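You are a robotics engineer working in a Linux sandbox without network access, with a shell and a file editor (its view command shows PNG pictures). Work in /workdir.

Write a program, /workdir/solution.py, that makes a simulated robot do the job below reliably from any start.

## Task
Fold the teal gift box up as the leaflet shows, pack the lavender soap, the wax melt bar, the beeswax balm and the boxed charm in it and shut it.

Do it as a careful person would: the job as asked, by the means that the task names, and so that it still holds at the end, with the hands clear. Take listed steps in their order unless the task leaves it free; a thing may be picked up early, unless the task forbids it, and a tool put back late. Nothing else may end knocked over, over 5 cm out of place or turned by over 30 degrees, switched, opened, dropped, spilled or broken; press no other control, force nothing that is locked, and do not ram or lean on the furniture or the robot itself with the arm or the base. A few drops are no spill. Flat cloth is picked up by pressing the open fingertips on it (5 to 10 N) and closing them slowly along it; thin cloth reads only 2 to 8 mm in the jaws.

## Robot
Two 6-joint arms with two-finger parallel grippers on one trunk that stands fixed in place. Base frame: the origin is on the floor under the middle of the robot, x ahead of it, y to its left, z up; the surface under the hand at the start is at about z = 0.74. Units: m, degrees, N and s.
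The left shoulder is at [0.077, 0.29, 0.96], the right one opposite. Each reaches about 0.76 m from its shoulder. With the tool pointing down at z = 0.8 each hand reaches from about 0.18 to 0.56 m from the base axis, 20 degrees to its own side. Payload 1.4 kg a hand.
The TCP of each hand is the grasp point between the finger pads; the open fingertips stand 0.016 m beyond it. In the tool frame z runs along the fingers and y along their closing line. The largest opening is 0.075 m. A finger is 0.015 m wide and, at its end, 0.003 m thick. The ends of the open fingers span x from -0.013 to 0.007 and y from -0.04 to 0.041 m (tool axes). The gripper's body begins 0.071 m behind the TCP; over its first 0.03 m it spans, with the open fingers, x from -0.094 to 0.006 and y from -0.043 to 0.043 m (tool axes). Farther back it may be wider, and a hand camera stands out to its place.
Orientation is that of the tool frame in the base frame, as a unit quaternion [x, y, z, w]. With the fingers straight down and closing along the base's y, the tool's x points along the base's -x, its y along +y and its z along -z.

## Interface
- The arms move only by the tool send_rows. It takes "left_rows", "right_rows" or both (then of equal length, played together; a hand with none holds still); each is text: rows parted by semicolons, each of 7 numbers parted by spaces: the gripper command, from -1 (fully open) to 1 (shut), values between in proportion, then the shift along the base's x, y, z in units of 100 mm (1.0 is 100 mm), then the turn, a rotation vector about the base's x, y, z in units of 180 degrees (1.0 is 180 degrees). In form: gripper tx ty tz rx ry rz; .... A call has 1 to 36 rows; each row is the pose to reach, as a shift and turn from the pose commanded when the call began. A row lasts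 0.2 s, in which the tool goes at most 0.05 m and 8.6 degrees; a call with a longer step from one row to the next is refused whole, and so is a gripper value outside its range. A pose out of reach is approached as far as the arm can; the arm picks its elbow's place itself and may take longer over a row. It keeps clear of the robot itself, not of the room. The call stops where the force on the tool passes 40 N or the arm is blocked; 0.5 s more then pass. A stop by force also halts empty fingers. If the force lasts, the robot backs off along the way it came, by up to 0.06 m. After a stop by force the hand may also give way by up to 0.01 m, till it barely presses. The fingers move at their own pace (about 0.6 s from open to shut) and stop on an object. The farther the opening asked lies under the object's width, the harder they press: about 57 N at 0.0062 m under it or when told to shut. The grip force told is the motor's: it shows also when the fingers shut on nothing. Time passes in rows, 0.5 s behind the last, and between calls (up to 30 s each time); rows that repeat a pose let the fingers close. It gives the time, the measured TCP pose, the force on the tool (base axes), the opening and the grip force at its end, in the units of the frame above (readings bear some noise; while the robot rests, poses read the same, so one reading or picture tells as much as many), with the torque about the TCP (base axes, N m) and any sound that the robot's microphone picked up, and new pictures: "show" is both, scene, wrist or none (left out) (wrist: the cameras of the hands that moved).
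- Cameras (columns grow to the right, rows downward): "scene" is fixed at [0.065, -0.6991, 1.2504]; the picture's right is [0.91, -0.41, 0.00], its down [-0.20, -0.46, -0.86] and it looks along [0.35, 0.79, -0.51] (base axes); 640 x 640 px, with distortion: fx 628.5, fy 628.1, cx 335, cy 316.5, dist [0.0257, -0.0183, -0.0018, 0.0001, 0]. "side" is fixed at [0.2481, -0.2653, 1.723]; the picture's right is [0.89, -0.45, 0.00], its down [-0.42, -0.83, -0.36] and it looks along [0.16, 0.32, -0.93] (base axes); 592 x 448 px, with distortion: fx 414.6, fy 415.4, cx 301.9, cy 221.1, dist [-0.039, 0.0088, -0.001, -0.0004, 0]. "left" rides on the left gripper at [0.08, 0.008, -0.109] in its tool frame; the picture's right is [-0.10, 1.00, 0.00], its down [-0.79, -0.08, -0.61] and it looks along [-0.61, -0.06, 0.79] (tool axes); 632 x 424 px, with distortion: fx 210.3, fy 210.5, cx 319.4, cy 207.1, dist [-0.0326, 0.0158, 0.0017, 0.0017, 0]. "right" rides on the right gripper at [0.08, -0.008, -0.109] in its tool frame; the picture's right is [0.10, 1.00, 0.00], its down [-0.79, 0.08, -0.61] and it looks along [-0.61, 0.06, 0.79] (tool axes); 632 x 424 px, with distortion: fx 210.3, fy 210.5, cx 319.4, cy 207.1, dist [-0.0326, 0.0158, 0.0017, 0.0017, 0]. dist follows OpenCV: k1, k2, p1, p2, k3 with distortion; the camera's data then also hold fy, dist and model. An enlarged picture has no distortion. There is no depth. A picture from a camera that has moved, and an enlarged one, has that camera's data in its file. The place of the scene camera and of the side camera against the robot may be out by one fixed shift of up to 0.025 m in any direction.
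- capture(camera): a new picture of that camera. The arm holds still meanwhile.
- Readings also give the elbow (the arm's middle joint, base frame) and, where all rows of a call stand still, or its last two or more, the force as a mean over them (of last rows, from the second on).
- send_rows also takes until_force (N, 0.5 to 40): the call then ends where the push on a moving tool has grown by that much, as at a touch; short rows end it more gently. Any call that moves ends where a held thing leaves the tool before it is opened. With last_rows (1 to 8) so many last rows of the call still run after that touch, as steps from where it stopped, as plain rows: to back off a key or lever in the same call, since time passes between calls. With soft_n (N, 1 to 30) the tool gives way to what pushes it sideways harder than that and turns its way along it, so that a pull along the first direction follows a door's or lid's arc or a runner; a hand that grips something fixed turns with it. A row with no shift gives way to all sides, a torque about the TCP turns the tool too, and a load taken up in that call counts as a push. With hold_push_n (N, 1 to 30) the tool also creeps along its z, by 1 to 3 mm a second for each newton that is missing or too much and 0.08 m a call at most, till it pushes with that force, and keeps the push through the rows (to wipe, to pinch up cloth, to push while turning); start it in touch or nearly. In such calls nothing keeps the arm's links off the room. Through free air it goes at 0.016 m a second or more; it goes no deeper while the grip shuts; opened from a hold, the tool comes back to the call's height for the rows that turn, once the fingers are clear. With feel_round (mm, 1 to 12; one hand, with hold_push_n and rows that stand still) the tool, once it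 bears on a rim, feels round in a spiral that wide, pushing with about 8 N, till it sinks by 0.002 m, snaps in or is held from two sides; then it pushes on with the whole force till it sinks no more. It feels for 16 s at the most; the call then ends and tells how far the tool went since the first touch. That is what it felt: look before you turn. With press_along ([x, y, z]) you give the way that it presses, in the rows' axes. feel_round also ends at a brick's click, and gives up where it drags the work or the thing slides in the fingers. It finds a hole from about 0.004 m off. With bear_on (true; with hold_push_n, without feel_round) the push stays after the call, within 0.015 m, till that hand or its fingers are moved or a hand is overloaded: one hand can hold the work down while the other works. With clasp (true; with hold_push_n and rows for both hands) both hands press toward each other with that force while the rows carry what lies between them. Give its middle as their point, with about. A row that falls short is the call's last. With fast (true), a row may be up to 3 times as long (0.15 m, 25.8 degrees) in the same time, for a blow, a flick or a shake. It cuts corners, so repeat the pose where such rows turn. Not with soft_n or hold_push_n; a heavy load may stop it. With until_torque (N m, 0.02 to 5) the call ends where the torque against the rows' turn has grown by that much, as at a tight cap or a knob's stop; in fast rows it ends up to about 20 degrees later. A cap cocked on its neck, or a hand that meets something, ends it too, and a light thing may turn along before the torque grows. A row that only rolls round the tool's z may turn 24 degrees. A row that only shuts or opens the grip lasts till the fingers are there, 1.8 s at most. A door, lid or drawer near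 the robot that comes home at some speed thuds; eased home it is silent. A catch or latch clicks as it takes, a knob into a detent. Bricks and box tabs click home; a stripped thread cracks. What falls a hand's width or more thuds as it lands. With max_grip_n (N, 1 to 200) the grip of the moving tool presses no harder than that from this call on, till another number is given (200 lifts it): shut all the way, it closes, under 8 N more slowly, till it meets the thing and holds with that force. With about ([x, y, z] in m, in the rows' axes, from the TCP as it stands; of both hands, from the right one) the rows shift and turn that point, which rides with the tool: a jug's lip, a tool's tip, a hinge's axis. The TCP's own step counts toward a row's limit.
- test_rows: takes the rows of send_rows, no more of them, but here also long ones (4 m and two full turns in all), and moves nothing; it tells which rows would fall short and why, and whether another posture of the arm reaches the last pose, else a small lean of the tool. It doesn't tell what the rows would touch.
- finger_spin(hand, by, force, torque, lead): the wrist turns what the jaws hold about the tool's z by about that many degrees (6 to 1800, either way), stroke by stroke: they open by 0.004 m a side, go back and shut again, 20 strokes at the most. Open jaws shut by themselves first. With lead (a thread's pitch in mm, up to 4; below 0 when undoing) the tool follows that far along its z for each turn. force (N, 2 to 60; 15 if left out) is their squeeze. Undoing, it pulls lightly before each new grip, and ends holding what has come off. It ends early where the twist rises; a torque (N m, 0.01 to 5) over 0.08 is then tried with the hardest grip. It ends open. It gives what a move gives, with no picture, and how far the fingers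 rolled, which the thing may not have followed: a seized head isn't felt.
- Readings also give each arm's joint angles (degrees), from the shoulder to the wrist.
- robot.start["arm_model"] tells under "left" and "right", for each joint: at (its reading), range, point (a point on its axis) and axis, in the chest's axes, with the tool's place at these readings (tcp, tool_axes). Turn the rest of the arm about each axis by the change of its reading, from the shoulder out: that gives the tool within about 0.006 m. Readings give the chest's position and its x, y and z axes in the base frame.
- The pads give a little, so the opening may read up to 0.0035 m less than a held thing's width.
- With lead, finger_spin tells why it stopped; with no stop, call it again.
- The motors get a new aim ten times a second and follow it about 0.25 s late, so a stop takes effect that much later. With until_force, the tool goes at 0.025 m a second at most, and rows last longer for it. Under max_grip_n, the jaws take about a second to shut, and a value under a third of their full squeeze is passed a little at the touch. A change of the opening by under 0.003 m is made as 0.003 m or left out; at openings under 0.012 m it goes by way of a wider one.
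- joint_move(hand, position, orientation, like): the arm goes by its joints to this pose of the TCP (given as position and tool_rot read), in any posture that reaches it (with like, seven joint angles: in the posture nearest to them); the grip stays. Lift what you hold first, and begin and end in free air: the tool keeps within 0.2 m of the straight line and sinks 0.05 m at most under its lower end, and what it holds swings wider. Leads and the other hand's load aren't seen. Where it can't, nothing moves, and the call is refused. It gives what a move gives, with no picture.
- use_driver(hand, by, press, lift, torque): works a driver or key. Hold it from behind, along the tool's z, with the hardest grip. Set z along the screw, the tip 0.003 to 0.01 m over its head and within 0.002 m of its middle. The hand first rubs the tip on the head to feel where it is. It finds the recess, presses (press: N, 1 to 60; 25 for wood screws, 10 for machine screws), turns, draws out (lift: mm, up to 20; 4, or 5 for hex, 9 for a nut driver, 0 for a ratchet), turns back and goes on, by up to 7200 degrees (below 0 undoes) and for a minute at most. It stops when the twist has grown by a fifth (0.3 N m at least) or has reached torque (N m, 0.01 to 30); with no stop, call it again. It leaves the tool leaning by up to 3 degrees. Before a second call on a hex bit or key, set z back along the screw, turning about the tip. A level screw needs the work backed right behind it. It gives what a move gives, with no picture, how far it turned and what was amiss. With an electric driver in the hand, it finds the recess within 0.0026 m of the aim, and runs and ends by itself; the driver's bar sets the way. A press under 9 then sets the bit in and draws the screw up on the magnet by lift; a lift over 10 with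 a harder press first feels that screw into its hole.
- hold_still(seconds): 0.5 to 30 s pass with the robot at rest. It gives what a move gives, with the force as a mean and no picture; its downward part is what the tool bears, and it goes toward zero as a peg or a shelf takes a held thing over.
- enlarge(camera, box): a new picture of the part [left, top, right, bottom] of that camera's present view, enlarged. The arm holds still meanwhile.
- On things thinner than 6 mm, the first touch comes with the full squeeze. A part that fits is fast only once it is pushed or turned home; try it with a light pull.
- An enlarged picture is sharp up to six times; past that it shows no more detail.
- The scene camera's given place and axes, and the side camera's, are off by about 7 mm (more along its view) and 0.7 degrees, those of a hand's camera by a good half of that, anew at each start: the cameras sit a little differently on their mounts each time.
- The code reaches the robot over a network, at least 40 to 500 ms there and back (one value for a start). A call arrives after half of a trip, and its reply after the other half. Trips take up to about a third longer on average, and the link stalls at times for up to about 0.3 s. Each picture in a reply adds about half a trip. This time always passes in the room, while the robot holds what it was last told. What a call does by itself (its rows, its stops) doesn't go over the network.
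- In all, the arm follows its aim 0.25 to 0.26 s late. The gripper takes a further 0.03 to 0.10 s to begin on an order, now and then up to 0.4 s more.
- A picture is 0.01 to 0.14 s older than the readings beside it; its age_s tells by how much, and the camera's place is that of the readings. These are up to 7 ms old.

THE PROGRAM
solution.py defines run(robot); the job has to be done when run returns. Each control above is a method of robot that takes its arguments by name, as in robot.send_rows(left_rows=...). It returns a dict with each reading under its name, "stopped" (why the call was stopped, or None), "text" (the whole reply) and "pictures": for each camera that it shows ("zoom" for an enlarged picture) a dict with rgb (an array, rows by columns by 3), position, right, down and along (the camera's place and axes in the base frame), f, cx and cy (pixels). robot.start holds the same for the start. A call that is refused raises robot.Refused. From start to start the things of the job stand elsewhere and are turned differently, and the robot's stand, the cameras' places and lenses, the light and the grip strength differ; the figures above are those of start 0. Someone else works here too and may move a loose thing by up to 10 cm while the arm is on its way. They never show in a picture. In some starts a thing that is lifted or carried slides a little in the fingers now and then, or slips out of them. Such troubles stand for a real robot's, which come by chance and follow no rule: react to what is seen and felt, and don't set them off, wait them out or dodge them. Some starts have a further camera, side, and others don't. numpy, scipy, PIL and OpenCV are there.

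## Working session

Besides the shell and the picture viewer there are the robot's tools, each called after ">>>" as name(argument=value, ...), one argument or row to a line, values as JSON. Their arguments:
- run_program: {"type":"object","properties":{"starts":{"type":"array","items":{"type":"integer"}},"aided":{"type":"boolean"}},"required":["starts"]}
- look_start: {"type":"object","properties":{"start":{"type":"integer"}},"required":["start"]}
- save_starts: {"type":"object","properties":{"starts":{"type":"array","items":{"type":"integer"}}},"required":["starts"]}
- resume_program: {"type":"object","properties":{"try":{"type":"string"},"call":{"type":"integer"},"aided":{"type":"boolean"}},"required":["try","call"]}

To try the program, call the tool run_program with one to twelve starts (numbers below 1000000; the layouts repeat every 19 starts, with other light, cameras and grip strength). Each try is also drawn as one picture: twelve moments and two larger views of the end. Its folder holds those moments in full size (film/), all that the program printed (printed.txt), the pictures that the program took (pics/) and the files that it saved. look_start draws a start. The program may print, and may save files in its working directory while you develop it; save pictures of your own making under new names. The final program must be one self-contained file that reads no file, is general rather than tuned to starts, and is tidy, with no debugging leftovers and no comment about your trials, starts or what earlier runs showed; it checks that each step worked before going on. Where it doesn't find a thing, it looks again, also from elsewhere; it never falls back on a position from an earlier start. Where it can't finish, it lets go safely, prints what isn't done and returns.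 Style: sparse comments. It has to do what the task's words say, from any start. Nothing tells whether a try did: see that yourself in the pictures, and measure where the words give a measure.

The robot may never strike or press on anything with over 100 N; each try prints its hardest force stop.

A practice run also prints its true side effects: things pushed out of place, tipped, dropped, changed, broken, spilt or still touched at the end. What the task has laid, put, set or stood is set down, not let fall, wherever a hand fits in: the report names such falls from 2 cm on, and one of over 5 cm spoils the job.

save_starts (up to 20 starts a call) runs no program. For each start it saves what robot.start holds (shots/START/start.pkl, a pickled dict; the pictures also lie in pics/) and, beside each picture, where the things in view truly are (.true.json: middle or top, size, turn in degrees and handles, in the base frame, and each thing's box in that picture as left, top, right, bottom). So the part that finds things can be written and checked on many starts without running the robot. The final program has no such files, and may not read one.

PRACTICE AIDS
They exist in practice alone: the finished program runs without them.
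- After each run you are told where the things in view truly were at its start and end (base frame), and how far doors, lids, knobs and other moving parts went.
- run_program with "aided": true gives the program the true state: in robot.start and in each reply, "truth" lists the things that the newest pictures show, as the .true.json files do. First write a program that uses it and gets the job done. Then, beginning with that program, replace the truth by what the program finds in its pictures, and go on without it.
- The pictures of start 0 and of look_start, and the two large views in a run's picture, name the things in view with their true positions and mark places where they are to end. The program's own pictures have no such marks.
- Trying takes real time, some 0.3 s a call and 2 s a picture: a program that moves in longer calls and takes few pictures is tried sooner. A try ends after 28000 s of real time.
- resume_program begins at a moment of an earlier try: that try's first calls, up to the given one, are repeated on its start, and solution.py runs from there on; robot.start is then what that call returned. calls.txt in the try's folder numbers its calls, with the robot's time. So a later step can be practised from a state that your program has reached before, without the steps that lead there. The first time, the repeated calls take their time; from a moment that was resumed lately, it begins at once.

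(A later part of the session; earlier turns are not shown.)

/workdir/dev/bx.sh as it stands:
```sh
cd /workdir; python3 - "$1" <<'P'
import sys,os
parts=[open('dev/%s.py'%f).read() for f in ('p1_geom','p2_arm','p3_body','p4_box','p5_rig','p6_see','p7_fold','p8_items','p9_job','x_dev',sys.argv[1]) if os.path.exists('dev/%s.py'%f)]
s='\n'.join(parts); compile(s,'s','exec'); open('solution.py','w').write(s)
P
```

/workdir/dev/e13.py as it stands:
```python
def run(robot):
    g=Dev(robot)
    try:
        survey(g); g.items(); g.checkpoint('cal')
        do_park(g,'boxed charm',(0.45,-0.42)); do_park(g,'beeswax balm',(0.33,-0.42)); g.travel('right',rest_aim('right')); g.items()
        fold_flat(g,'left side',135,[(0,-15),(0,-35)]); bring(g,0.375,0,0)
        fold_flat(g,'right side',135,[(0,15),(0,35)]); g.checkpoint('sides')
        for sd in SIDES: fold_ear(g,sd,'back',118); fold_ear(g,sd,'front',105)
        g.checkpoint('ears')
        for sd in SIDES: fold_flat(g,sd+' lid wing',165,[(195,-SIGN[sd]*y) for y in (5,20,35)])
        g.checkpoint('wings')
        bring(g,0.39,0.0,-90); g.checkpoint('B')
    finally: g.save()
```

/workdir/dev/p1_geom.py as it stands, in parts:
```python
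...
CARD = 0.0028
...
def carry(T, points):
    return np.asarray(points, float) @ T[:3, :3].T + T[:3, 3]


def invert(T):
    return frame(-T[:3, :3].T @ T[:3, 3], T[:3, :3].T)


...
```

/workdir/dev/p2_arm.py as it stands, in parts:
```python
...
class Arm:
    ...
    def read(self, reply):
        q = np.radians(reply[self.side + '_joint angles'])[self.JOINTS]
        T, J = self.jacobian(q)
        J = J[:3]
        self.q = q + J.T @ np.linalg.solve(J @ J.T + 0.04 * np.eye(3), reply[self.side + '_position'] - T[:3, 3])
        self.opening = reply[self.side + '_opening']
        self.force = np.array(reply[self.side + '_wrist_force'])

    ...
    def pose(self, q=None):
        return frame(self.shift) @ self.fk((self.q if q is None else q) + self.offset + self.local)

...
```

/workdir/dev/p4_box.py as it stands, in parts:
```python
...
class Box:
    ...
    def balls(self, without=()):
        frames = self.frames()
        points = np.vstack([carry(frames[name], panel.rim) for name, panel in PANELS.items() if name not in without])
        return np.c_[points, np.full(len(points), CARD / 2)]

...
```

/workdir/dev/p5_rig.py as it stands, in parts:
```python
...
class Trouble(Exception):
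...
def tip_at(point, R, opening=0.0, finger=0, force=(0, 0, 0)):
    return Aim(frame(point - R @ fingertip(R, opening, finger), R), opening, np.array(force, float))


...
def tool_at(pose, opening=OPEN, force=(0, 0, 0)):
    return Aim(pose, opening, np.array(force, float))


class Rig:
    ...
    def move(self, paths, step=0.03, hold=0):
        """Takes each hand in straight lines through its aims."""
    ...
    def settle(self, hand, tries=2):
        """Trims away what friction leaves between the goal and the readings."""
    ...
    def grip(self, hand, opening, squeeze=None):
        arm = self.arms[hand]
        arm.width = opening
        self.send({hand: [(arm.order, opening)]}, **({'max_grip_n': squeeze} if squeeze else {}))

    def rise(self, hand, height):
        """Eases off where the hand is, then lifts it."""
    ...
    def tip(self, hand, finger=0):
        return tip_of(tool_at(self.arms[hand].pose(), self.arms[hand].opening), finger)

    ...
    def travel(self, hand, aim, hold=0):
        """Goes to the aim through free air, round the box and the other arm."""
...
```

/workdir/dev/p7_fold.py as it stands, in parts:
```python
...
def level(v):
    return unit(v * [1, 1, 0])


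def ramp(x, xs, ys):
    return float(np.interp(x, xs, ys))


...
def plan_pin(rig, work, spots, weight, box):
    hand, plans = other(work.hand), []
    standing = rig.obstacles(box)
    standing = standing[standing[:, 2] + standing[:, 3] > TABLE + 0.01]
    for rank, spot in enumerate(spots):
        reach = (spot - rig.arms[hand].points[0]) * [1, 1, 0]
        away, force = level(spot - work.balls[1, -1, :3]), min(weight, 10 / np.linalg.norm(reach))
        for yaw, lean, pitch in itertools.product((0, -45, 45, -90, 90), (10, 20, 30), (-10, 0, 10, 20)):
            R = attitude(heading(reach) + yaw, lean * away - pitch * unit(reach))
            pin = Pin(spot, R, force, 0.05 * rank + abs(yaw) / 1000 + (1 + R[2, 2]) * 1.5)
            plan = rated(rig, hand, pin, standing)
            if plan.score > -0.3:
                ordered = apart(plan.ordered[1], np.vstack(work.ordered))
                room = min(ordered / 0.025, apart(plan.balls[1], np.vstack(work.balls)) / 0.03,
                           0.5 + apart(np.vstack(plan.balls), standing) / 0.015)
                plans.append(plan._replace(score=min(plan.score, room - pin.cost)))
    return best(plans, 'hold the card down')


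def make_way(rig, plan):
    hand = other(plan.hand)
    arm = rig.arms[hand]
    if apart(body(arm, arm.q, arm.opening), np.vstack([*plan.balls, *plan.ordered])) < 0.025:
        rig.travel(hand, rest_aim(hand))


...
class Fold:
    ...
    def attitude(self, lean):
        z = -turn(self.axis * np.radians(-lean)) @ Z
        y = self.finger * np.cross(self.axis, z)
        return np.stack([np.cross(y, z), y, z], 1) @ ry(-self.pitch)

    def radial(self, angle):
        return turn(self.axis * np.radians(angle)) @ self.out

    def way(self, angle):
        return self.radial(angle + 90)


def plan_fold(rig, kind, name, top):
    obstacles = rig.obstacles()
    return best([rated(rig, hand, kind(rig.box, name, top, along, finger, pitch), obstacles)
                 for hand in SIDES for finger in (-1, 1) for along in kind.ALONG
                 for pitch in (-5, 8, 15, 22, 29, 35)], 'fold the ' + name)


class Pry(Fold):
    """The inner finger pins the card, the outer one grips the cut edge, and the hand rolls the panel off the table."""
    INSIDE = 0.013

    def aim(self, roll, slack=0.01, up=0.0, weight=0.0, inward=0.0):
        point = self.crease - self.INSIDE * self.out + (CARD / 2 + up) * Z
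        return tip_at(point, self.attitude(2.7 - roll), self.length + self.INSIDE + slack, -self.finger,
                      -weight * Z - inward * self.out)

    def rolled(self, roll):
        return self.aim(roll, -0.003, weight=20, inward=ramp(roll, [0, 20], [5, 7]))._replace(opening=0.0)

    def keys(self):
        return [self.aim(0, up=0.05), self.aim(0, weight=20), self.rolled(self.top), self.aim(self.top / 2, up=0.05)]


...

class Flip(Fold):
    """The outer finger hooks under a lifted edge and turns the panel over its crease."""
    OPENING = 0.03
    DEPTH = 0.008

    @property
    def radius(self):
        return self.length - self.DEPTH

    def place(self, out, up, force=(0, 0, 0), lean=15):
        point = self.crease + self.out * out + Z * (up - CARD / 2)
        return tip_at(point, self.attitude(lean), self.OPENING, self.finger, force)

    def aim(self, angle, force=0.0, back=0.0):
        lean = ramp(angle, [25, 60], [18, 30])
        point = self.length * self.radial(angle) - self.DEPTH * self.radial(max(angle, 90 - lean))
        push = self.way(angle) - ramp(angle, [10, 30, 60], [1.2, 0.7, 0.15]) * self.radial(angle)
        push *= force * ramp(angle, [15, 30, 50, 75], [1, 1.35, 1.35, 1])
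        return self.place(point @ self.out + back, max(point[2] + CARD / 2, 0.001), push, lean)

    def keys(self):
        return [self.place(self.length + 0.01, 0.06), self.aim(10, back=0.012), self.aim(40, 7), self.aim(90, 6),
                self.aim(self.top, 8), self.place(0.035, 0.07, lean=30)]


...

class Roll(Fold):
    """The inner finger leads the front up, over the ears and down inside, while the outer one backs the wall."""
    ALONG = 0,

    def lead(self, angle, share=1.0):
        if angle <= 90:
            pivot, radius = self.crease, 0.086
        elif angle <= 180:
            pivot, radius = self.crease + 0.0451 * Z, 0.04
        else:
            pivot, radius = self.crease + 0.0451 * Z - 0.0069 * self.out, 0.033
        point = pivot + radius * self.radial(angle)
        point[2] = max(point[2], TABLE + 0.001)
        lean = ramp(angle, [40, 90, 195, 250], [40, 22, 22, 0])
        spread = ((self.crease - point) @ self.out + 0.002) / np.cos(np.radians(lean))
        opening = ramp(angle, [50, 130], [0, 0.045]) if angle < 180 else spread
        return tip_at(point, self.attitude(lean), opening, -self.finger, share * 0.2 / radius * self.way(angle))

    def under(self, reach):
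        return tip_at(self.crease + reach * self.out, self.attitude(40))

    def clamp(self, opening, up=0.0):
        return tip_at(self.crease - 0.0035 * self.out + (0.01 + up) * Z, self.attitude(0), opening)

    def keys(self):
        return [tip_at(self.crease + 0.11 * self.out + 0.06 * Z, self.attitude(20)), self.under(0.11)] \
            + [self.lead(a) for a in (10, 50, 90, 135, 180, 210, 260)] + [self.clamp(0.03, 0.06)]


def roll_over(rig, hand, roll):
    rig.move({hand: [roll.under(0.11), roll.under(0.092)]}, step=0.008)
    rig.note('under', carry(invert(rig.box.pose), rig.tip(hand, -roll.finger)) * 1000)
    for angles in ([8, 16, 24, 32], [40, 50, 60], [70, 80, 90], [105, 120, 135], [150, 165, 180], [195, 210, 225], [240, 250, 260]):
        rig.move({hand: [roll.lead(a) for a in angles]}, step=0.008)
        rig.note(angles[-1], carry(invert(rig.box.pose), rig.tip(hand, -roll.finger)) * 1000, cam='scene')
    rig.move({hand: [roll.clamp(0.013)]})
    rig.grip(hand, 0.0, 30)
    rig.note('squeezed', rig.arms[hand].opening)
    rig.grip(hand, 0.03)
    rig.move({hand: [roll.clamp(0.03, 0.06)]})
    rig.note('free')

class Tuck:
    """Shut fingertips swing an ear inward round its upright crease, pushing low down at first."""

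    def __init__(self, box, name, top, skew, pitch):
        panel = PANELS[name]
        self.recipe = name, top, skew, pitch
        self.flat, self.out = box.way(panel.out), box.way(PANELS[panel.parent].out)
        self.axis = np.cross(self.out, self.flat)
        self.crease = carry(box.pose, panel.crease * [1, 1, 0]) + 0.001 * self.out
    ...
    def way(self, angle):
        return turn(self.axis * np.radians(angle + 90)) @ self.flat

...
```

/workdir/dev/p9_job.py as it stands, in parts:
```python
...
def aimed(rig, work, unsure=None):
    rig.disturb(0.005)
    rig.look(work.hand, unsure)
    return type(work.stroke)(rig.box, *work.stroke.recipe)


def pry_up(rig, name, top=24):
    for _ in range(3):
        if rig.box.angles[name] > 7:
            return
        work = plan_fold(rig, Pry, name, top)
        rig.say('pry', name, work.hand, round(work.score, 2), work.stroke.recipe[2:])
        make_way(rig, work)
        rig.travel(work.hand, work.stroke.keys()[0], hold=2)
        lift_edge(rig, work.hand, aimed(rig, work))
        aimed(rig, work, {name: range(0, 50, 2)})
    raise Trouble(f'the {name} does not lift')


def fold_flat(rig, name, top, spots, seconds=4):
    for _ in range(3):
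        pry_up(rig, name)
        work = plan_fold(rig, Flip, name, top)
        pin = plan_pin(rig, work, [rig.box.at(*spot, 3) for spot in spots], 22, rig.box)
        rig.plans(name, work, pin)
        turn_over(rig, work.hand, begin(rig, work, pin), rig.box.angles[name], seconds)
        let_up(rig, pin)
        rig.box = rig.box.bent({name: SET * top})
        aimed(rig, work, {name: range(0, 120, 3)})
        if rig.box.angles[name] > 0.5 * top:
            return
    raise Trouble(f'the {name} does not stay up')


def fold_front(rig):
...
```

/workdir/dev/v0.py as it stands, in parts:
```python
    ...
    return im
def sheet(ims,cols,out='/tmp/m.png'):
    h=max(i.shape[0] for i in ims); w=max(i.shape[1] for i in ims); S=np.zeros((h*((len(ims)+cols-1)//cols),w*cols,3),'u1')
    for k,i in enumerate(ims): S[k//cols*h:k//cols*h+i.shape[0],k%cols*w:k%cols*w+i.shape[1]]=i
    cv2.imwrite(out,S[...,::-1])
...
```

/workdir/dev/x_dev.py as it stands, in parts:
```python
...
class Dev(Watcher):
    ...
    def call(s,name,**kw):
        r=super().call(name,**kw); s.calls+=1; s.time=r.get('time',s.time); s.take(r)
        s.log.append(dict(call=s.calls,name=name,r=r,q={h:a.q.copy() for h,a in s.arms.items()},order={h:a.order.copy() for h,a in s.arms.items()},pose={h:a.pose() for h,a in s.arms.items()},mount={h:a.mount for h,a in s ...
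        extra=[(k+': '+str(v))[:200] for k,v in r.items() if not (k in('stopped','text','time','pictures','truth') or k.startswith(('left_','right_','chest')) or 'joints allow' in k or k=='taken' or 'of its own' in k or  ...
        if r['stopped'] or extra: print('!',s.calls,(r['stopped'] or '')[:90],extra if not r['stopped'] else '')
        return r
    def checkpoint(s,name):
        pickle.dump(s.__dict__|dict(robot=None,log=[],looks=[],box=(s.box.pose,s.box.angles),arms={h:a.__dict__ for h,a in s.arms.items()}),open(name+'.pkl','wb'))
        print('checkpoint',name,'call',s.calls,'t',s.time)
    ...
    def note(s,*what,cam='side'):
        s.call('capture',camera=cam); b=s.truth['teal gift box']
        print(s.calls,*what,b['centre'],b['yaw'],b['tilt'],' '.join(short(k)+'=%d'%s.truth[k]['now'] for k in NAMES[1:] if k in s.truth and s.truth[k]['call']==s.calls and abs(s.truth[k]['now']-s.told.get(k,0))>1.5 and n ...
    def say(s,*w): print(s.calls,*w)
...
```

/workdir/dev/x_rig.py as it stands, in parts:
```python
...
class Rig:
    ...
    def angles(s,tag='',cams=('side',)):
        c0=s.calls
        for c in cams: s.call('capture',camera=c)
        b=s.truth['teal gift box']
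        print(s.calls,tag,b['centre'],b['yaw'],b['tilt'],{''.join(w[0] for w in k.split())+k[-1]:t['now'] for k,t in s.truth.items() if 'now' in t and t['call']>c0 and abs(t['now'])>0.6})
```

>>> resume_program(
  try="039_start11",
  call=242,
  aided=true,
)

```text
start 11: the program crashed; ended at 532 s after 57 calls; force stops 0; side effects: none; picture: runs/041_start11/film.png
truly, at the start (base frame, m): teal gift box middle [0.321, -0.014, 0.741], turned -98.0 degrees; lavender soap middle [0.537, 0.291, 0.749], turned 97.0 degrees; teal gift box inside top [0.323, -0.014, 0.743], turned -98.0 degrees; wax melt bar middle [0.45, 0.259, 0.748], turned 10.0 degrees; beeswax balm middle [0.235, -0.243, 0.749], turned 24.0 degrees; boxed charm middle [0.4, -0.397, 0.748], turned -47.0 degrees; teal gift box right side middle [0.305, -0.127, 0.741], turned to 0.0 degrees (shut 90.0, open 0.0); teal gift box left side middle [0.337, 0.099, 0.741], turned to 0.0 degrees (shut 90.0, open 0.0); teal gift box left front ear middle [0.236, 0.113, 0.741], turned to -0.0 degrees (shut 90.0, open 0.0); teal gift box right back ear middle [0.403, -0.141, 0.741], turned to 0.0 degrees (shut 90.0, open 0.0); teal gift box right front ear middle [0.204, -0.113, 0.741], turned to -0.0 degrees (shut 90.0, open 0.0); teal gift box left back ear middle [0.435, 0.085, 0.741], turned to 0.0 degrees (shut 90.0, open 0.0); teal gift box front wall middle [0.223, 0.0, 0.741], turned to -0.0 degrees (shut 90.0, open 0.0); teal gift box wall top middle [0.197, 0.004, 0.741], turned to -0.0 degrees (shut 90.0, open 0.0); teal gift box back wall middle [0.419, -0.028, 0.741], turned to -0.0 degrees (shut 90.0, open 0.0); teal gift box inner wall middle [0.172, 0.007, 0.741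], turned to -0.0 degrees (shut 90.0, open 0.0)
truly, at the end (base frame, m): teal gift box middle [0.394, -0.022, 0.742], turned -179.0 degrees; lavender soap middle [0.537, 0.291, 0.749], turned 97.0 degrees; teal gift box inside top [0.394, -0.024, 0.743], turned -179.0 degrees; wax melt bar middle [0.45, 0.259, 0.748], turned 10.0 degrees; beeswax balm middle [0.331, -0.417, 0.749], turned 24.0 degrees; boxed charm middle [0.453, -0.417, 0.748], turned -46.0 degrees; teal gift box inner wall middle [0.392, 0.128, 0.747], turned to 13.4 degrees (shut 90.0, open 0.0); teal gift box wall top middle [0.392, 0.103, 0.741], turned to 0.4 degrees (shut 90.0, open 0.0); teal gift box front wall middle [0.393, 0.077, 0.742], turned to -0.5 degrees (shut 90.0, open 0.0); teal gift box left front ear middle [0.462, 0.063, 0.768], turned to 67.3 degrees (shut 90.0, open 0.0); teal gift box right front ear middle [0.323, 0.057, 0.771], turned to 76.3 degrees (shut 90.0, open 0.0); teal gift box left side middle [0.489, -0.021, 0.764], turned to 81.7 degrees (shut 90.0, open 0.0); teal gift box right side middle [0.297, -0.024, 0.764], turned to 75.2 degrees (shut 90.0, open 0.0); teal gift box right lid wing middle [0.312, -0.22, 0.758], turned to 100.3 degrees (shut 90.0, open 0.0); teal gift box lid flap middle [0.397, -0.305, 0.742], turned to 0.1 degrees (shut 90.0, open 0.0); teal gift box lid middle [0.396, -0.216, 0.741], turned to 0.0 degrees (shut 90.0, open 0.0)
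truly, parts that move: teal gift box right side turns from 90 (shut) to 0 (open) degrees: 0 at the start, 0 to 75.2 on the way, 75.2 at the end; teal gift box left side turns from 90 (shut) to 0 (open) degrees: 0 at the start, 0 to 82.4 on the way, 81.7 at the end; teal gift box left front ear turns from 90 (shut) to 0 (open) degrees: -0 at the start, -0 to 75.7 on the way, 67.3 at the end; teal gift box right back ear turns from 90 (shut) to 0 (open) degrees: 0 at the start, 0 to 82.6 on the way, 82.6 at the end; teal gift box right front ear turns from 90 (shut) to 0 (open) degrees: -0 at the start, -0 to 76.6 on the way, 76.3 at the end; teal gift box left back ear turns from 90 (shut) to 0 (open) degrees: 0 at the start, 0 to 87.9 on the way, 87.7 at the end; teal gift box front wall turns from 90 (shut) to 0 (open) degrees: -0 at the start, -0.8 to 0.1 on the way, -0.5 at the end; teal gift box wall top turns from 90 (shut) to 0 (open) degrees: -0 at the start, -0.4 to 15.6 on the way, 0.4 at the end
242 pry inner wall left 1.0 (0, 1, 8)
244  look l 166/178 [-2  1  0] 
253   rolled 0.0548 [0.391, 0.006, 0.742] -179.0 0 wtp=9 iwl=9 lse=79 lfer=75 lber=87 rse=75 rfer=76 rlwg=100
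255   rolled 0.0389 [0.395, -0.004, 0.742] -178.0 0 wtp=0 iwl=0 lse=81 lfer=72
261  look l 124/132 [-2  1 -1] iwl=0/0~2
261 pry inner wall left 1.0 (0, 1, 8)
263  look l 150/160 [-2  1 -1] 
272   rolled 0.0545 [0.395, -0.002, 0.742] -178.0 0 wtp=9 iwl=10
274   rolled 0.0464 [0.396, -0.006, 0.742] -178.0 0 wtp=15 iwl=19 lfer=69
280  look l 125/135 [-1  3 -1] iwl=5/6~3
280 pry inner wall left 1.0 (0, 1, 8)
282  look l 149/159 [-1  2 -1] 
291   rolled 0.0542 [0.395, -0.018, 0.742] -178.0 0 wtp=8 iwl=17
293   rolled 0.0441 [0.394, -0.022, 0.742] -179.0 0 wtp=11 iwl=30 lfer=67
299  look l 119/130 [-2  1 -1] iwl=12/13~3
Traceback (most recent call last):
  File "solution.py", line 1396, in run
    fold_front(g); g.checkpoint('front')
    ~~~~~~~~~~^^^
  File "solution.py", line 1297, in fold_front
    pry_up(rig, 'inner wall', 32)
    ~~~~~~^^^^^^^^^^^^^^^^^^^^^^^
  File "solution.py", line 1278, in pry_up
    raise Trouble(f'the {name} does not lift')
<run_path>.Trouble: the inner wall does not lift
```

```bash
cd /workdir/dev; python3 - <<'P'
s=open('p7_fold.py').read()
old=s[s.index("class Pry"):s.index("class Flip")]
new='''def bearable(arm, spot, weight):
    """The push, up to this weight, that the arm's shoulder can give at that spot."""
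    return min(weight, 10 / np.linalg.norm((spot - arm.points[0])[:2]))


class Pry(Fold):
    """The inner finger pins the card, the outer one grips the cut edge, and the hand rolls the panel off the table."""
    INSIDE = 0.013

    def aim(self, roll, slack=0.01, up=0.0, weight=0.0, inward=0.0):
        R = self.attitude(2.7 - roll)
        point = self.crease - self.INSIDE * self.out + (CARD / 2 + up) * Z + 0.012 * self.axis * (self.axis @ R[:, 0])
        return tip_at(point, R, self.length + self.INSIDE + slack, -self.finger, -weight * Z - inward * self.out)

    def rolled(self, roll, weight):
        return self.aim(roll, -0.003, 0, weight, weight * ramp(roll, [0, 20], [0.25, 0.3]))._replace(opening=0.0)

    def keys(self):
        return [self.aim(0, up=0.05), self.aim(0, weight=25), self.rolled(self.top, 25), self.aim(self.top / 2, up=0.05)]


def lift_edge(rig, hand, pry):
    arm = rig.arms[hand]
    weight = bearable(arm, pry.crease, 28)
    rig.move({hand: [pry.aim(0, up=0.008)]})
    rig.settle(hand)
    rig.move({hand: [pry.aim(0), pry.aim(0, weight=weight), pry.aim(0, 0.003, weight=weight)]}, step=0.005)
    try:
        rig.grip(hand, 0.0, weight / 2)
        rig.move({hand: [pry.rolled(0, weight)]})
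        rig.grip(hand, 0.0, 0.85 * weight)
        for rolls in np.array_split(np.arange(2, pry.top + 1, 2), 2):
            if arm.opening < pry.length - 0.008:
                return
            rig.move({hand: [pry.rolled(roll, weight) for roll in rolls]})
            rig.note('  rolled', arm.opening, arm.force, cam=hand)
        rig.call('hold_still', seconds=2)
        rig.move({hand: [pry.rolled(pry.top / 2, weight)]})
    finally:
        rig.move({hand: [tool_at(arm.pose(), 0.0, -5 * Z)]})
        rig.grip(hand, max(arm.opening, pry.length) + 0.012)
        rig.rise(hand, 0.05)


'''
s=s.replace(old,new)
s=s.replace("away, force = level(spot - work.balls[1, -1, :3]), min(weight, 10 / np.linalg.norm(reach))","away, force = level(spot - work.balls[1, -1, :3]), bearable(rig.arms[hand], spot, weight)")
open('p7_fold.py','w').write(s)
s=open('p9_job.py').read()
old=s[s.index("def pry_up"):s.index("def fold_flat")]
new='''def pry_up(rig, name, top=24):
    for attempt in itertools.count():
        if rig.box.angles[name] > 7:
            return
        if attempt == 6:
            raise Trouble(f'the {name} does not lift')
        work = plan_fold(rig, Pry, name, top)
        rig.say('pry', name, work.hand, round(work.score, 2), work.stroke.recipe[2:])
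        make_way(rig, work)
        rig.travel(work.hand, work.stroke.keys()[0], hold=2)
        lift_edge(rig, work.hand, aimed(rig, work))
        aimed(rig, work, {name: range(0, 50, 2)})


'''
s=s.replace(old,new).replace("pry_up(rig, 'inner wall', 32)","pry_up(rig, 'inner wall', 36)")
open('p9_job.py','w').write(s)
P
sh /workdir/dev/bx.sh e14
```

```text
(no output)
```

>>> resume_program(
  try="039_start11",
  call=242,
  aided=true,
)

```text
start 11: the program crashed; ended at 470 s after 16 calls; force stops 0; side effects: none; picture: runs/042_start11/film.png
truly, at the start (base frame, m): teal gift box middle [0.321, -0.014, 0.741], turned -98.0 degrees; lavender soap middle [0.537, 0.291, 0.749], turned 97.0 degrees; teal gift box inside top [0.323, -0.014, 0.743], turned -98.0 degrees; wax melt bar middle [0.45, 0.259, 0.748], turned 10.0 degrees; beeswax balm middle [0.235, -0.243, 0.749], turned 24.0 degrees; boxed charm middle [0.4, -0.397, 0.748], turned -47.0 degrees; teal gift box right side middle [0.305, -0.127, 0.741], turned to 0.0 degrees (shut 90.0, open 0.0); teal gift box left side middle [0.337, 0.099, 0.741], turned to 0.0 degrees (shut 90.0, open 0.0); teal gift box left front ear middle [0.236, 0.113, 0.741], turned to -0.0 degrees (shut 90.0, open 0.0); teal gift box right back ear middle [0.403, -0.141, 0.741], turned to 0.0 degrees (shut 90.0, open 0.0); teal gift box right front ear middle [0.204, -0.113, 0.741], turned to -0.0 degrees (shut 90.0, open 0.0); teal gift box left back ear middle [0.435, 0.085, 0.741], turned to 0.0 degrees (shut 90.0, open 0.0); teal gift box front wall middle [0.223, 0.0, 0.741], turned to -0.0 degrees (shut 90.0, open 0.0); teal gift box wall top middle [0.197, 0.004, 0.741], turned to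 -0.0 degrees (shut 90.0, open 0.0); teal gift box back wall middle [0.419, -0.028, 0.741], turned to -0.0 degrees (shut 90.0, open 0.0); teal gift box inner wall middle [0.172, 0.007, 0.741], turned to -0.0 degrees (shut 90.0, open 0.0)
truly, at the end (base frame, m): teal gift box middle [0.391, 0.0, 0.742], turned -180.0 degrees; lavender soap middle [0.537, 0.291, 0.749], turned 97.0 degrees; teal gift box inside top [0.391, -0.002, 0.743], turned -180.0 degrees; wax melt bar middle [0.45, 0.259, 0.748], turned 10.0 degrees; beeswax balm middle [0.331, -0.417, 0.749], turned 24.0 degrees; boxed charm middle [0.453, -0.417, 0.748], turned -46.0 degrees; teal gift box inner wall middle [0.39, 0.15, 0.748], turned to 16.0 degrees (shut 90.0, open 0.0); teal gift box wall top middle [0.39, 0.125, 0.742], turned to 0.3 degrees (shut 90.0, open 0.0); teal gift box front wall middle [0.39, 0.099, 0.742], turned to -0.5 degrees (shut 90.0, open 0.0); teal gift box right front ear middle [0.32, 0.079, 0.771], turned to 76.4 degrees (shut 90.0, open 0.0); teal gift box left front ear middle [0.459, 0.081, 0.769], turned to 75.6 degrees (shut 90.0, open 0.0); teal gift box right side middle [0.293, -0.001, 0.764], turned to 75.2 degrees (shut 90.0, open 0.0); teal gift box left side middle [0.486, 0.0, 0.764], turned to 79.2 degrees (shut 90.0, open 0.0); teal gift box lid flap middle [0.392, -0.283, 0.742], turned to 0.1 degrees (shut 90.0, open 0.0); teal gift box right lid wing middle [0.308, -0.197, 0.758], turned to 100.3 degrees (shut 90.0, open 0.0); teal gift box right back ear middle [0.318, -0.077, 0.77], turned to 82.5 degrees (shut 90.0, open 0.0)
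truly, parts that move: teal gift box right side turns from 90 (shut) to 0 (open) degrees: 0 at the start, 0 to 75.2 on the way, 75.2 at the end; teal gift box left side turns from 90 (shut) to 0 (open) degrees: 0 at the start, 0 to 79.2 on the way, 79.2 at the end; teal gift box left front ear turns from 90 (shut) to 0 (open) degrees: -0 at the start, -0 to 75.7 on the way, 75.6 at the end; teal gift box right back ear turns from 90 (shut) to 0 (open) degrees: 0 at the start, 0 to 82.6 on the way, 82.5 at the end; teal gift box right front ear turns from 90 (shut) to 0 (open) degrees: -0 at the start, -0 to 76.6 on the way, 76.4 at the end; teal gift box left back ear turns from 90 (shut) to 0 (open) degrees: 0 at the start, 0 to 87.9 on the way, 87.9 at the end; teal gift box front wall turns from 90 (shut) to 0 (open) degrees: -0 at the start, -1.1 to 0.1 on the way, -0.5 at the end; teal gift box wall top turns from 90 (shut) to 0 (open) degrees: -0 at the start, -0.1 to 10.3 on the way, 0.3 at the end
242 pry inner wall left 1.0 (0, 1, 8)
244  look l 172/183 [-2  1  0] 
253   rolled 0.0548 [-1.7 11.5 29.6] [0.392, 0.007, 0.742] -179.0 0 wtp=10 iwl=11 lse=79 lfer=75 rse=75 rfer=76 rber=82 rlwg=100
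255   rolled 0.0452 [-2.4 12.3 26.6] [0.391, 0.006, 0.742] -179.0 0 iwl=31
! 258 stopped in row 7 (left hand): the held thing left the tool; the commanded pose is now the  
Traceback (most recent call last):
  File "solution.py", line 1403, in run
    fold_front(g); g.checkpoint('front')
    ~~~~~~~~~~^^^
  File "solution.py", line 1304, in fold_front
    pry_up(rig, 'inner wall', 36)
    ~~~~~~^^^^^^^^^^^^^^^^^^^^^^^
  File "solution.py", line 1284, in pry_up
    lift_edge(rig, work.hand, aimed(rig, work))
    ~~~~~~~~~^^^^^^^^^^^^^^^^^^^^^^^^^^^^^^^^^^
  File "solution.py", line 1019, in lift_edge
    rig.move({hand: [tool_at(arm.pose(), 0.0, -5 * Z)]})
    ~~~~~~~~^^^^^^^^^^^^^^^^^^^^^^^^^^^^^^^^^^^^^^^^^^^^
  File "solution.py", line 424, in move
    self.send({hand: rows + rows[-1:] * hold for hand, rows in steps.items()})
    ~~~~~~~~~^^^^^^^^^^^^^^^^^^^^^^^^^^^^^^^^^^^^^^^^^^^^^^^^^^^^^^^^^^^^^^^^^
  File "solution.py", line 391, in send
    raise Trouble(reply['stopped'])
<run_path>.Trouble: stopped in row 7 (left hand): the held thing left the tool; the commanded pose is now the measured one
```

```bash
cd /workdir/dev; python3 - <<'P'
s=open('p7_fold.py').read()
s=s.replace('''        rig.move({hand: [tool_at(arm.pose(), 0.0, -5 * Z)]})
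        rig.grip(hand, max(arm.opening, pry.length) + 0.012)
''','''        arm.width = max(arm.opening, pry.length) + 0.012
''')
open('p7_fold.py','w').write(s)
P
sh /workdir/dev/bx.sh e14
```

```text
(no output)
```

>>> resume_program(
  try="039_start11",
  call=242,
  aided=true,
)

```text
start 11: the program ran to its end; ended at 507 s after 46 calls; force stops 0; side effects: gw box inner is still touched; picture: runs/043_start11/film.png
truly, at the start (base frame, m): teal gift box middle [0.321, -0.014, 0.741], turned -98.0 degrees; lavender soap middle [0.537, 0.291, 0.749], turned 97.0 degrees; teal gift box inside top [0.323, -0.014, 0.743], turned -98.0 degrees; wax melt bar middle [0.45, 0.259, 0.748], turned 10.0 degrees; beeswax balm middle [0.235, -0.243, 0.749], turned 24.0 degrees; boxed charm middle [0.4, -0.397, 0.748], turned -47.0 degrees; teal gift box right side middle [0.305, -0.127, 0.741], turned to 0.0 degrees (shut 90.0, open 0.0); teal gift box left side middle [0.337, 0.099, 0.741], turned to 0.0 degrees (shut 90.0, open 0.0); teal gift box left front ear middle [0.236, 0.113, 0.741], turned to -0.0 degrees (shut 90.0, open 0.0); teal gift box right back ear middle [0.403, -0.141, 0.741], turned to 0.0 degrees (shut 90.0, open 0.0); teal gift box right front ear middle [0.204, -0.113, 0.741], turned to -0.0 degrees (shut 90.0, open 0.0); teal gift box left back ear middle [0.435, 0.085, 0.741], turned to 0.0 degrees (shut 90.0, open 0.0); teal gift box front wall middle [0.223, 0.0, 0.741], turned to -0.0 degrees (shut 90.0, open 0.0); teal gift box wall top middle [0.197, 0.004, 0.741], turned to -0.0 degrees (shut 90.0, open 0.0); teal gift box back wall middle [0.419, -0.028, 0.741], turned to -0.0 degrees (shut 90.0,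 open 0.0); teal gift box inner wall middle [0.172, 0.007, 0.741], turned to -0.0 degrees (shut 90.0, open 0.0)
truly, at the end (base frame, m): teal gift box middle [0.39, -0.046, 0.742], turned -180.0 degrees; lavender soap middle [0.537, 0.291, 0.749], turned 97.0 degrees; teal gift box inside top [0.39, -0.047, 0.743], turned -180.0 degrees; wax melt bar middle [0.45, 0.259, 0.748], turned 10.0 degrees; beeswax balm middle [0.331, -0.417, 0.749], turned 24.0 degrees; boxed charm middle [0.453, -0.417, 0.748], turned -46.0 degrees; teal gift box inner wall middle [0.39, 0.051, 0.808], turned to 39.5 degrees (shut 90.0, open 0.0); teal gift box wall top middle [0.39, 0.055, 0.784], turned to 5.9 degrees (shut 90.0, open 0.0); teal gift box front wall middle [0.39, 0.042, 0.761], turned to 59.8 degrees (shut 90.0, open 0.0); teal gift box left front ear middle [0.459, 0.032, 0.77], turned to 80.6 degrees (shut 90.0, open 0.0); teal gift box right front ear middle [0.322, 0.032, 0.77], turned to 80.8 degrees (shut 90.0, open 0.0); teal gift box right side middle [0.294, -0.046, 0.764], turned to 77.6 degrees (shut 90.0, open 0.0); teal gift box right back ear middle [0.319, -0.122, 0.769], turned to 82.5 degrees (shut 90.0, open 0.0); teal gift box left side middle [0.487, -0.045, 0.764], turned to 77.3 degrees (shut 90.0, open 0.0); teal gift box left back ear middle [0.462, -0.12, 0.769], turned to 87.8 degrees (shut 90.0, open 0.0); teal gift box back wall middle [0.391, -0.145, 0.742], turned to -0.0 degrees (shut 90.0, open 0.0)
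truly, parts that move: teal gift box right side turns from 90 (shut) to 0 (open) degrees: 0 at the start, 0 to 77.9 on the way, 77.6 at the end; teal gift box left side turns from 90 (shut) to 0 (open) degrees: 0 at the start, 0 to 79.2 on the way, 77.3 at the end; teal gift box left front ear turns from 90 (shut) to 0 (open) degrees: -0 at the start, -0 to 117.5 on the way, 80.6 at the end; teal gift box right back ear turns from 90 (shut) to 0 (open) degrees: 0 at the start, 0 to 82.6 on the way, 82.5 at the end; teal gift box right front ear turns from 90 (shut) to 0 (open) degrees: -0 at the start, -0 to 120.8 on the way, 80.8 at the end; teal gift box left back ear turns from 90 (shut) to 0 (open) degrees: 0 at the start, 0 to 87.9 on the way, 87.8 at the end; teal gift box front wall turns from 90 (shut) to 0 (open) degrees: -0 at the start, -0.3 to 95.9 on the way, 59.8 at the end; teal gift box wall top turns from 90 (shut) to 0 (open) degrees: -0 at the start, -1.4 to 18.1 on the way, 5.9 at the end
242 pry inner wall left 1.0 (0, 1, 8)
244  look l 172/183 [-2  1  0] 
253   rolled 0.0551 [-2.6 11.2 28.7] [0.391, 0.006, 0.742] -179.0 0 wtp=10 iwl=11 lse=79 lfer=75 rse=75 rfer=76 rber=82 rlwg=100
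255   rolled 0.0438 [-2.5 10.5 27.2] [0.39, -0.002, 0.742] 180.0 0 wtp=5 iwl=33
259  look l 132/139 [-2  1 -1] iwl=10/12~3
front left 1.0 (0, 1, 8) pin 0.82 22 [30.  0.] [ 0.09  0.33 -0.94]
264  look l 194/199 [-2  2  0] 
checkpoint pinned call 264 t 481.7
266 under [-169.6     0.46    2.75] [0.391, -0.014, 0.741] 180.0 0 wtp=-1 iwl=11 lber=87
268 32 [-149.42    1.15   46.99] [0.391, -0.014, 0.741] 180.0 0 fwl=18 wtp=8 iwl=26
270 60 [-117.16    1.6    77.06] [0.391, -0.014, 0.741] 180.0 0 fwl=48
272 90 [-71.15   0.93  89.54] [0.391, -0.014, 0.741] 180.0 0 fwl=79 lse=76 lfer=86 rfer=86
274 135 [-40.21   0.47  80.47] [0.391, -0.014, 0.741] 180.0 0 fwl=91 wtp=12 iwl=38 lfer=94 rfer=94
276 180 [-33.97   0.55  63.76] [0.391, -0.014, 0.741] 180.0 0 iwl=59 lfer=97 rfer=97
278 225 [-41.32   1.56  53.27] [0.391, -0.014, 0.741] 180.0 0 fwl=95 wtp=14 iwl=67 lfer=117 rfer=119
280 260 [-49.61   3.77  52.6 ] [0.391, -0.014, 0.741] 180.0 0 wtp=12 iwl=72 rse=76
283 squeezed 0.0 [0.391, -0.014, 0.741] 180.0 0 wtp=16 iwl=66 lfer=115 rfer=117
286 free [0.391, -0.014, 0.741] 180.0 0 fwl=86 wtp=7 iwl=43 lfer=88 rfer=88
288  look l 118/169 [ 0 25  0] fwl=84/60~1 wtp=90/6~4 iwl=90/40~4 lse=82/77~3 rfer=76/81~4
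checkpoint front call 288 t 506.6
```

```bash
cd /workdir; ls runs/043_start11/pics | grep png; cat > dev/m.py <<'P'
import sys,glob,cv2,numpy as np
run,cam=sys.argv[1:3]; box=[int(x) for x in sys.argv[3].split(',')] if len(sys.argv)>3 and ',' in sys.argv[3] else None
fs=sorted(glob.glob(f'/workdir/runs/{run}/pics/*_{cam}.png'),key=lambda f:int(f.split('/')[-1].split('_')[0]))
rest=[a for a in sys.argv[3:] if ',' not in a]
if rest: fs=eval('fs['+rest[0]+']')
ims=[]
for f in fs:
    im=cv2.imread(f)
    if box: im=im[box[1]:box[3],box[0]:box[2]]
    n=int(np.ceil(np.sqrt(len(fs)))); s=min(1200/n/im.shape[1],3); im=cv2.resize(im,None,fx=s,fy=s,interpolation=cv2.INTER_CUBIC if s>1 else cv2.INTER_AREA)
    cv2.putText(im,f.split('/')[-1][:4],(4,16),0,0.6,(0,0,255),2); ims.append(im)
ims+=[ims[0]*0]*(-len(ims)%n)
cv2.imwrite('/tmp/m.png',np.vstack([np.hstack(ims[i:i+n]) for i in range(0,len(ims),n)]))
P
python3 dev/m.py 043_start11 scene 200,170,480,400
```

```text
286_left.png
288_left.png
297_left.png
300_left.png
304_left.png
309_left.png
311_side.png
313_scene.png
315_scene.png
317_scene.png
319_scene.png
321_scene.png
323_scene.png
325_scene.png
328_side.png
331_side.png
333_left.png
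```

View /tmp/m.png

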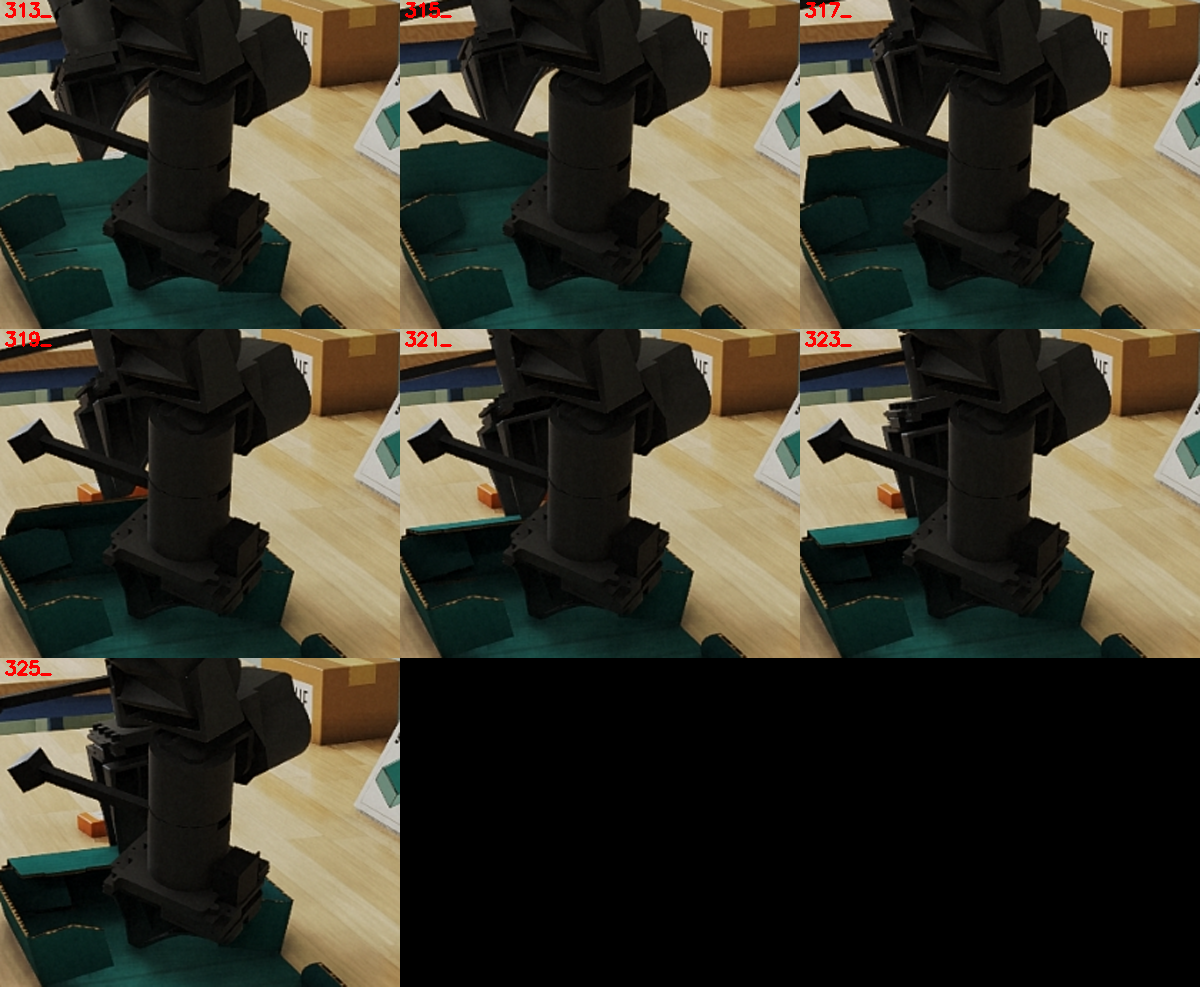

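```bash
cd /workdir/dev; python3 - <<'P'
s=open('p7_fold.py').read()
old=s[s.index("class Roll"):s.index("class Tuck")]
new='''class Roll(Fold):
    """The inner finger leads the front up, over the ears and down inside, while the outer one backs the wall."""
    ALONG = 0,
    SPAN = 0.032

    def place(self, inward, up, lean, opening=0.0, force=(0, 0, 0)):
        point = self.crease - inward * self.out + (up - CARD / 2) * Z
        return tip_at(point, self.attitude(lean), opening, -self.finger, force)

    def lead(self, angle):
        wall, radius = (0, 0.086) if angle <= 90 else (0.046, ramp(angle, [90, 170], [0.04, 0.033]))
        point = wall * Z + radius * self.radial(angle)
        return self.place(-point @ self.out, point[2] + 0.001, ramp(angle, [40, 90], [40, 22]),
                          ramp(angle, [50, 130], [0, 0.04]), 0.22 / radius * self.way(angle))

    def plunge(self, up, weight):
        return self.place(self.SPAN - 0.002, up, ramp(up, [0.015, 0.04], [0, 18]), self.SPAN, -weight * Z)

    def clamp(self, opening, up=0.01):
        return tip_at(self.crease - 0.0035 * self.out + up * Z, self.attitude(0), opening)

    def keys(self):
        return [self.place(-0.11, 0.06, 20), self.place(-0.11, 0, 40), *map(self.lead, (10, 50, 90, 135, 170)),
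                self.plunge(0.04, 10), self.plunge(0.015, 10), self.clamp(0.03, 0.07)]


def roll_over(rig, hand, roll):
    where = lambda: carry(invert(rig.box.pose), rig.tip(hand, -roll.finger)) * 1000
    rig.move({hand: [roll.place(-0.11, 0.001, 40), roll.place(-0.09, 0.001, 40)]}, step=0.008)
    for angles in (range(8, 91, 10), (105, 120, 135), (150, 170)):
        rig.move({hand: [roll.lead(a) for a in angles]}, step=0.008)
        rig.note(angles[-1], where(), cam='scene')
    for up in (0.042, 0.032, 0.022, 0.012):
        rig.move({hand: [roll.plunge(up, 10)]}, step=0.005)
        rig.note(up, where(), rig.arms[hand].force, cam='scene')
    rig.checkpoint('plunged')
    rig.move({hand: [roll.clamp(0.014)]}, step=0.004)
    rig.note('clamp', where(), rig.arms[hand].opening)
    for squeeze in (15, 25, 35):
        rig.grip(hand, 0.0, squeeze)
        rig.note('squeezed', squeeze, where(), rig.arms[hand].opening)
    rig.grip(hand, 0.03)
    rig.move({hand: [roll.clamp(0.03, 0.07)]})
    rig.note('free')


'''
s=s.replace(old,new)
open('p7_fold.py','w').write(s)
s=open('e13.py').read().replace(",135,",",158,").replace("g.checkpoint('B')","g.checkpoint('B')\n        fold_front(g); g.checkpoint('front')")
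open('e13.py','w').write(s)
P
sh /workdir/dev/bx.sh e13
```

```text
(no output)
```

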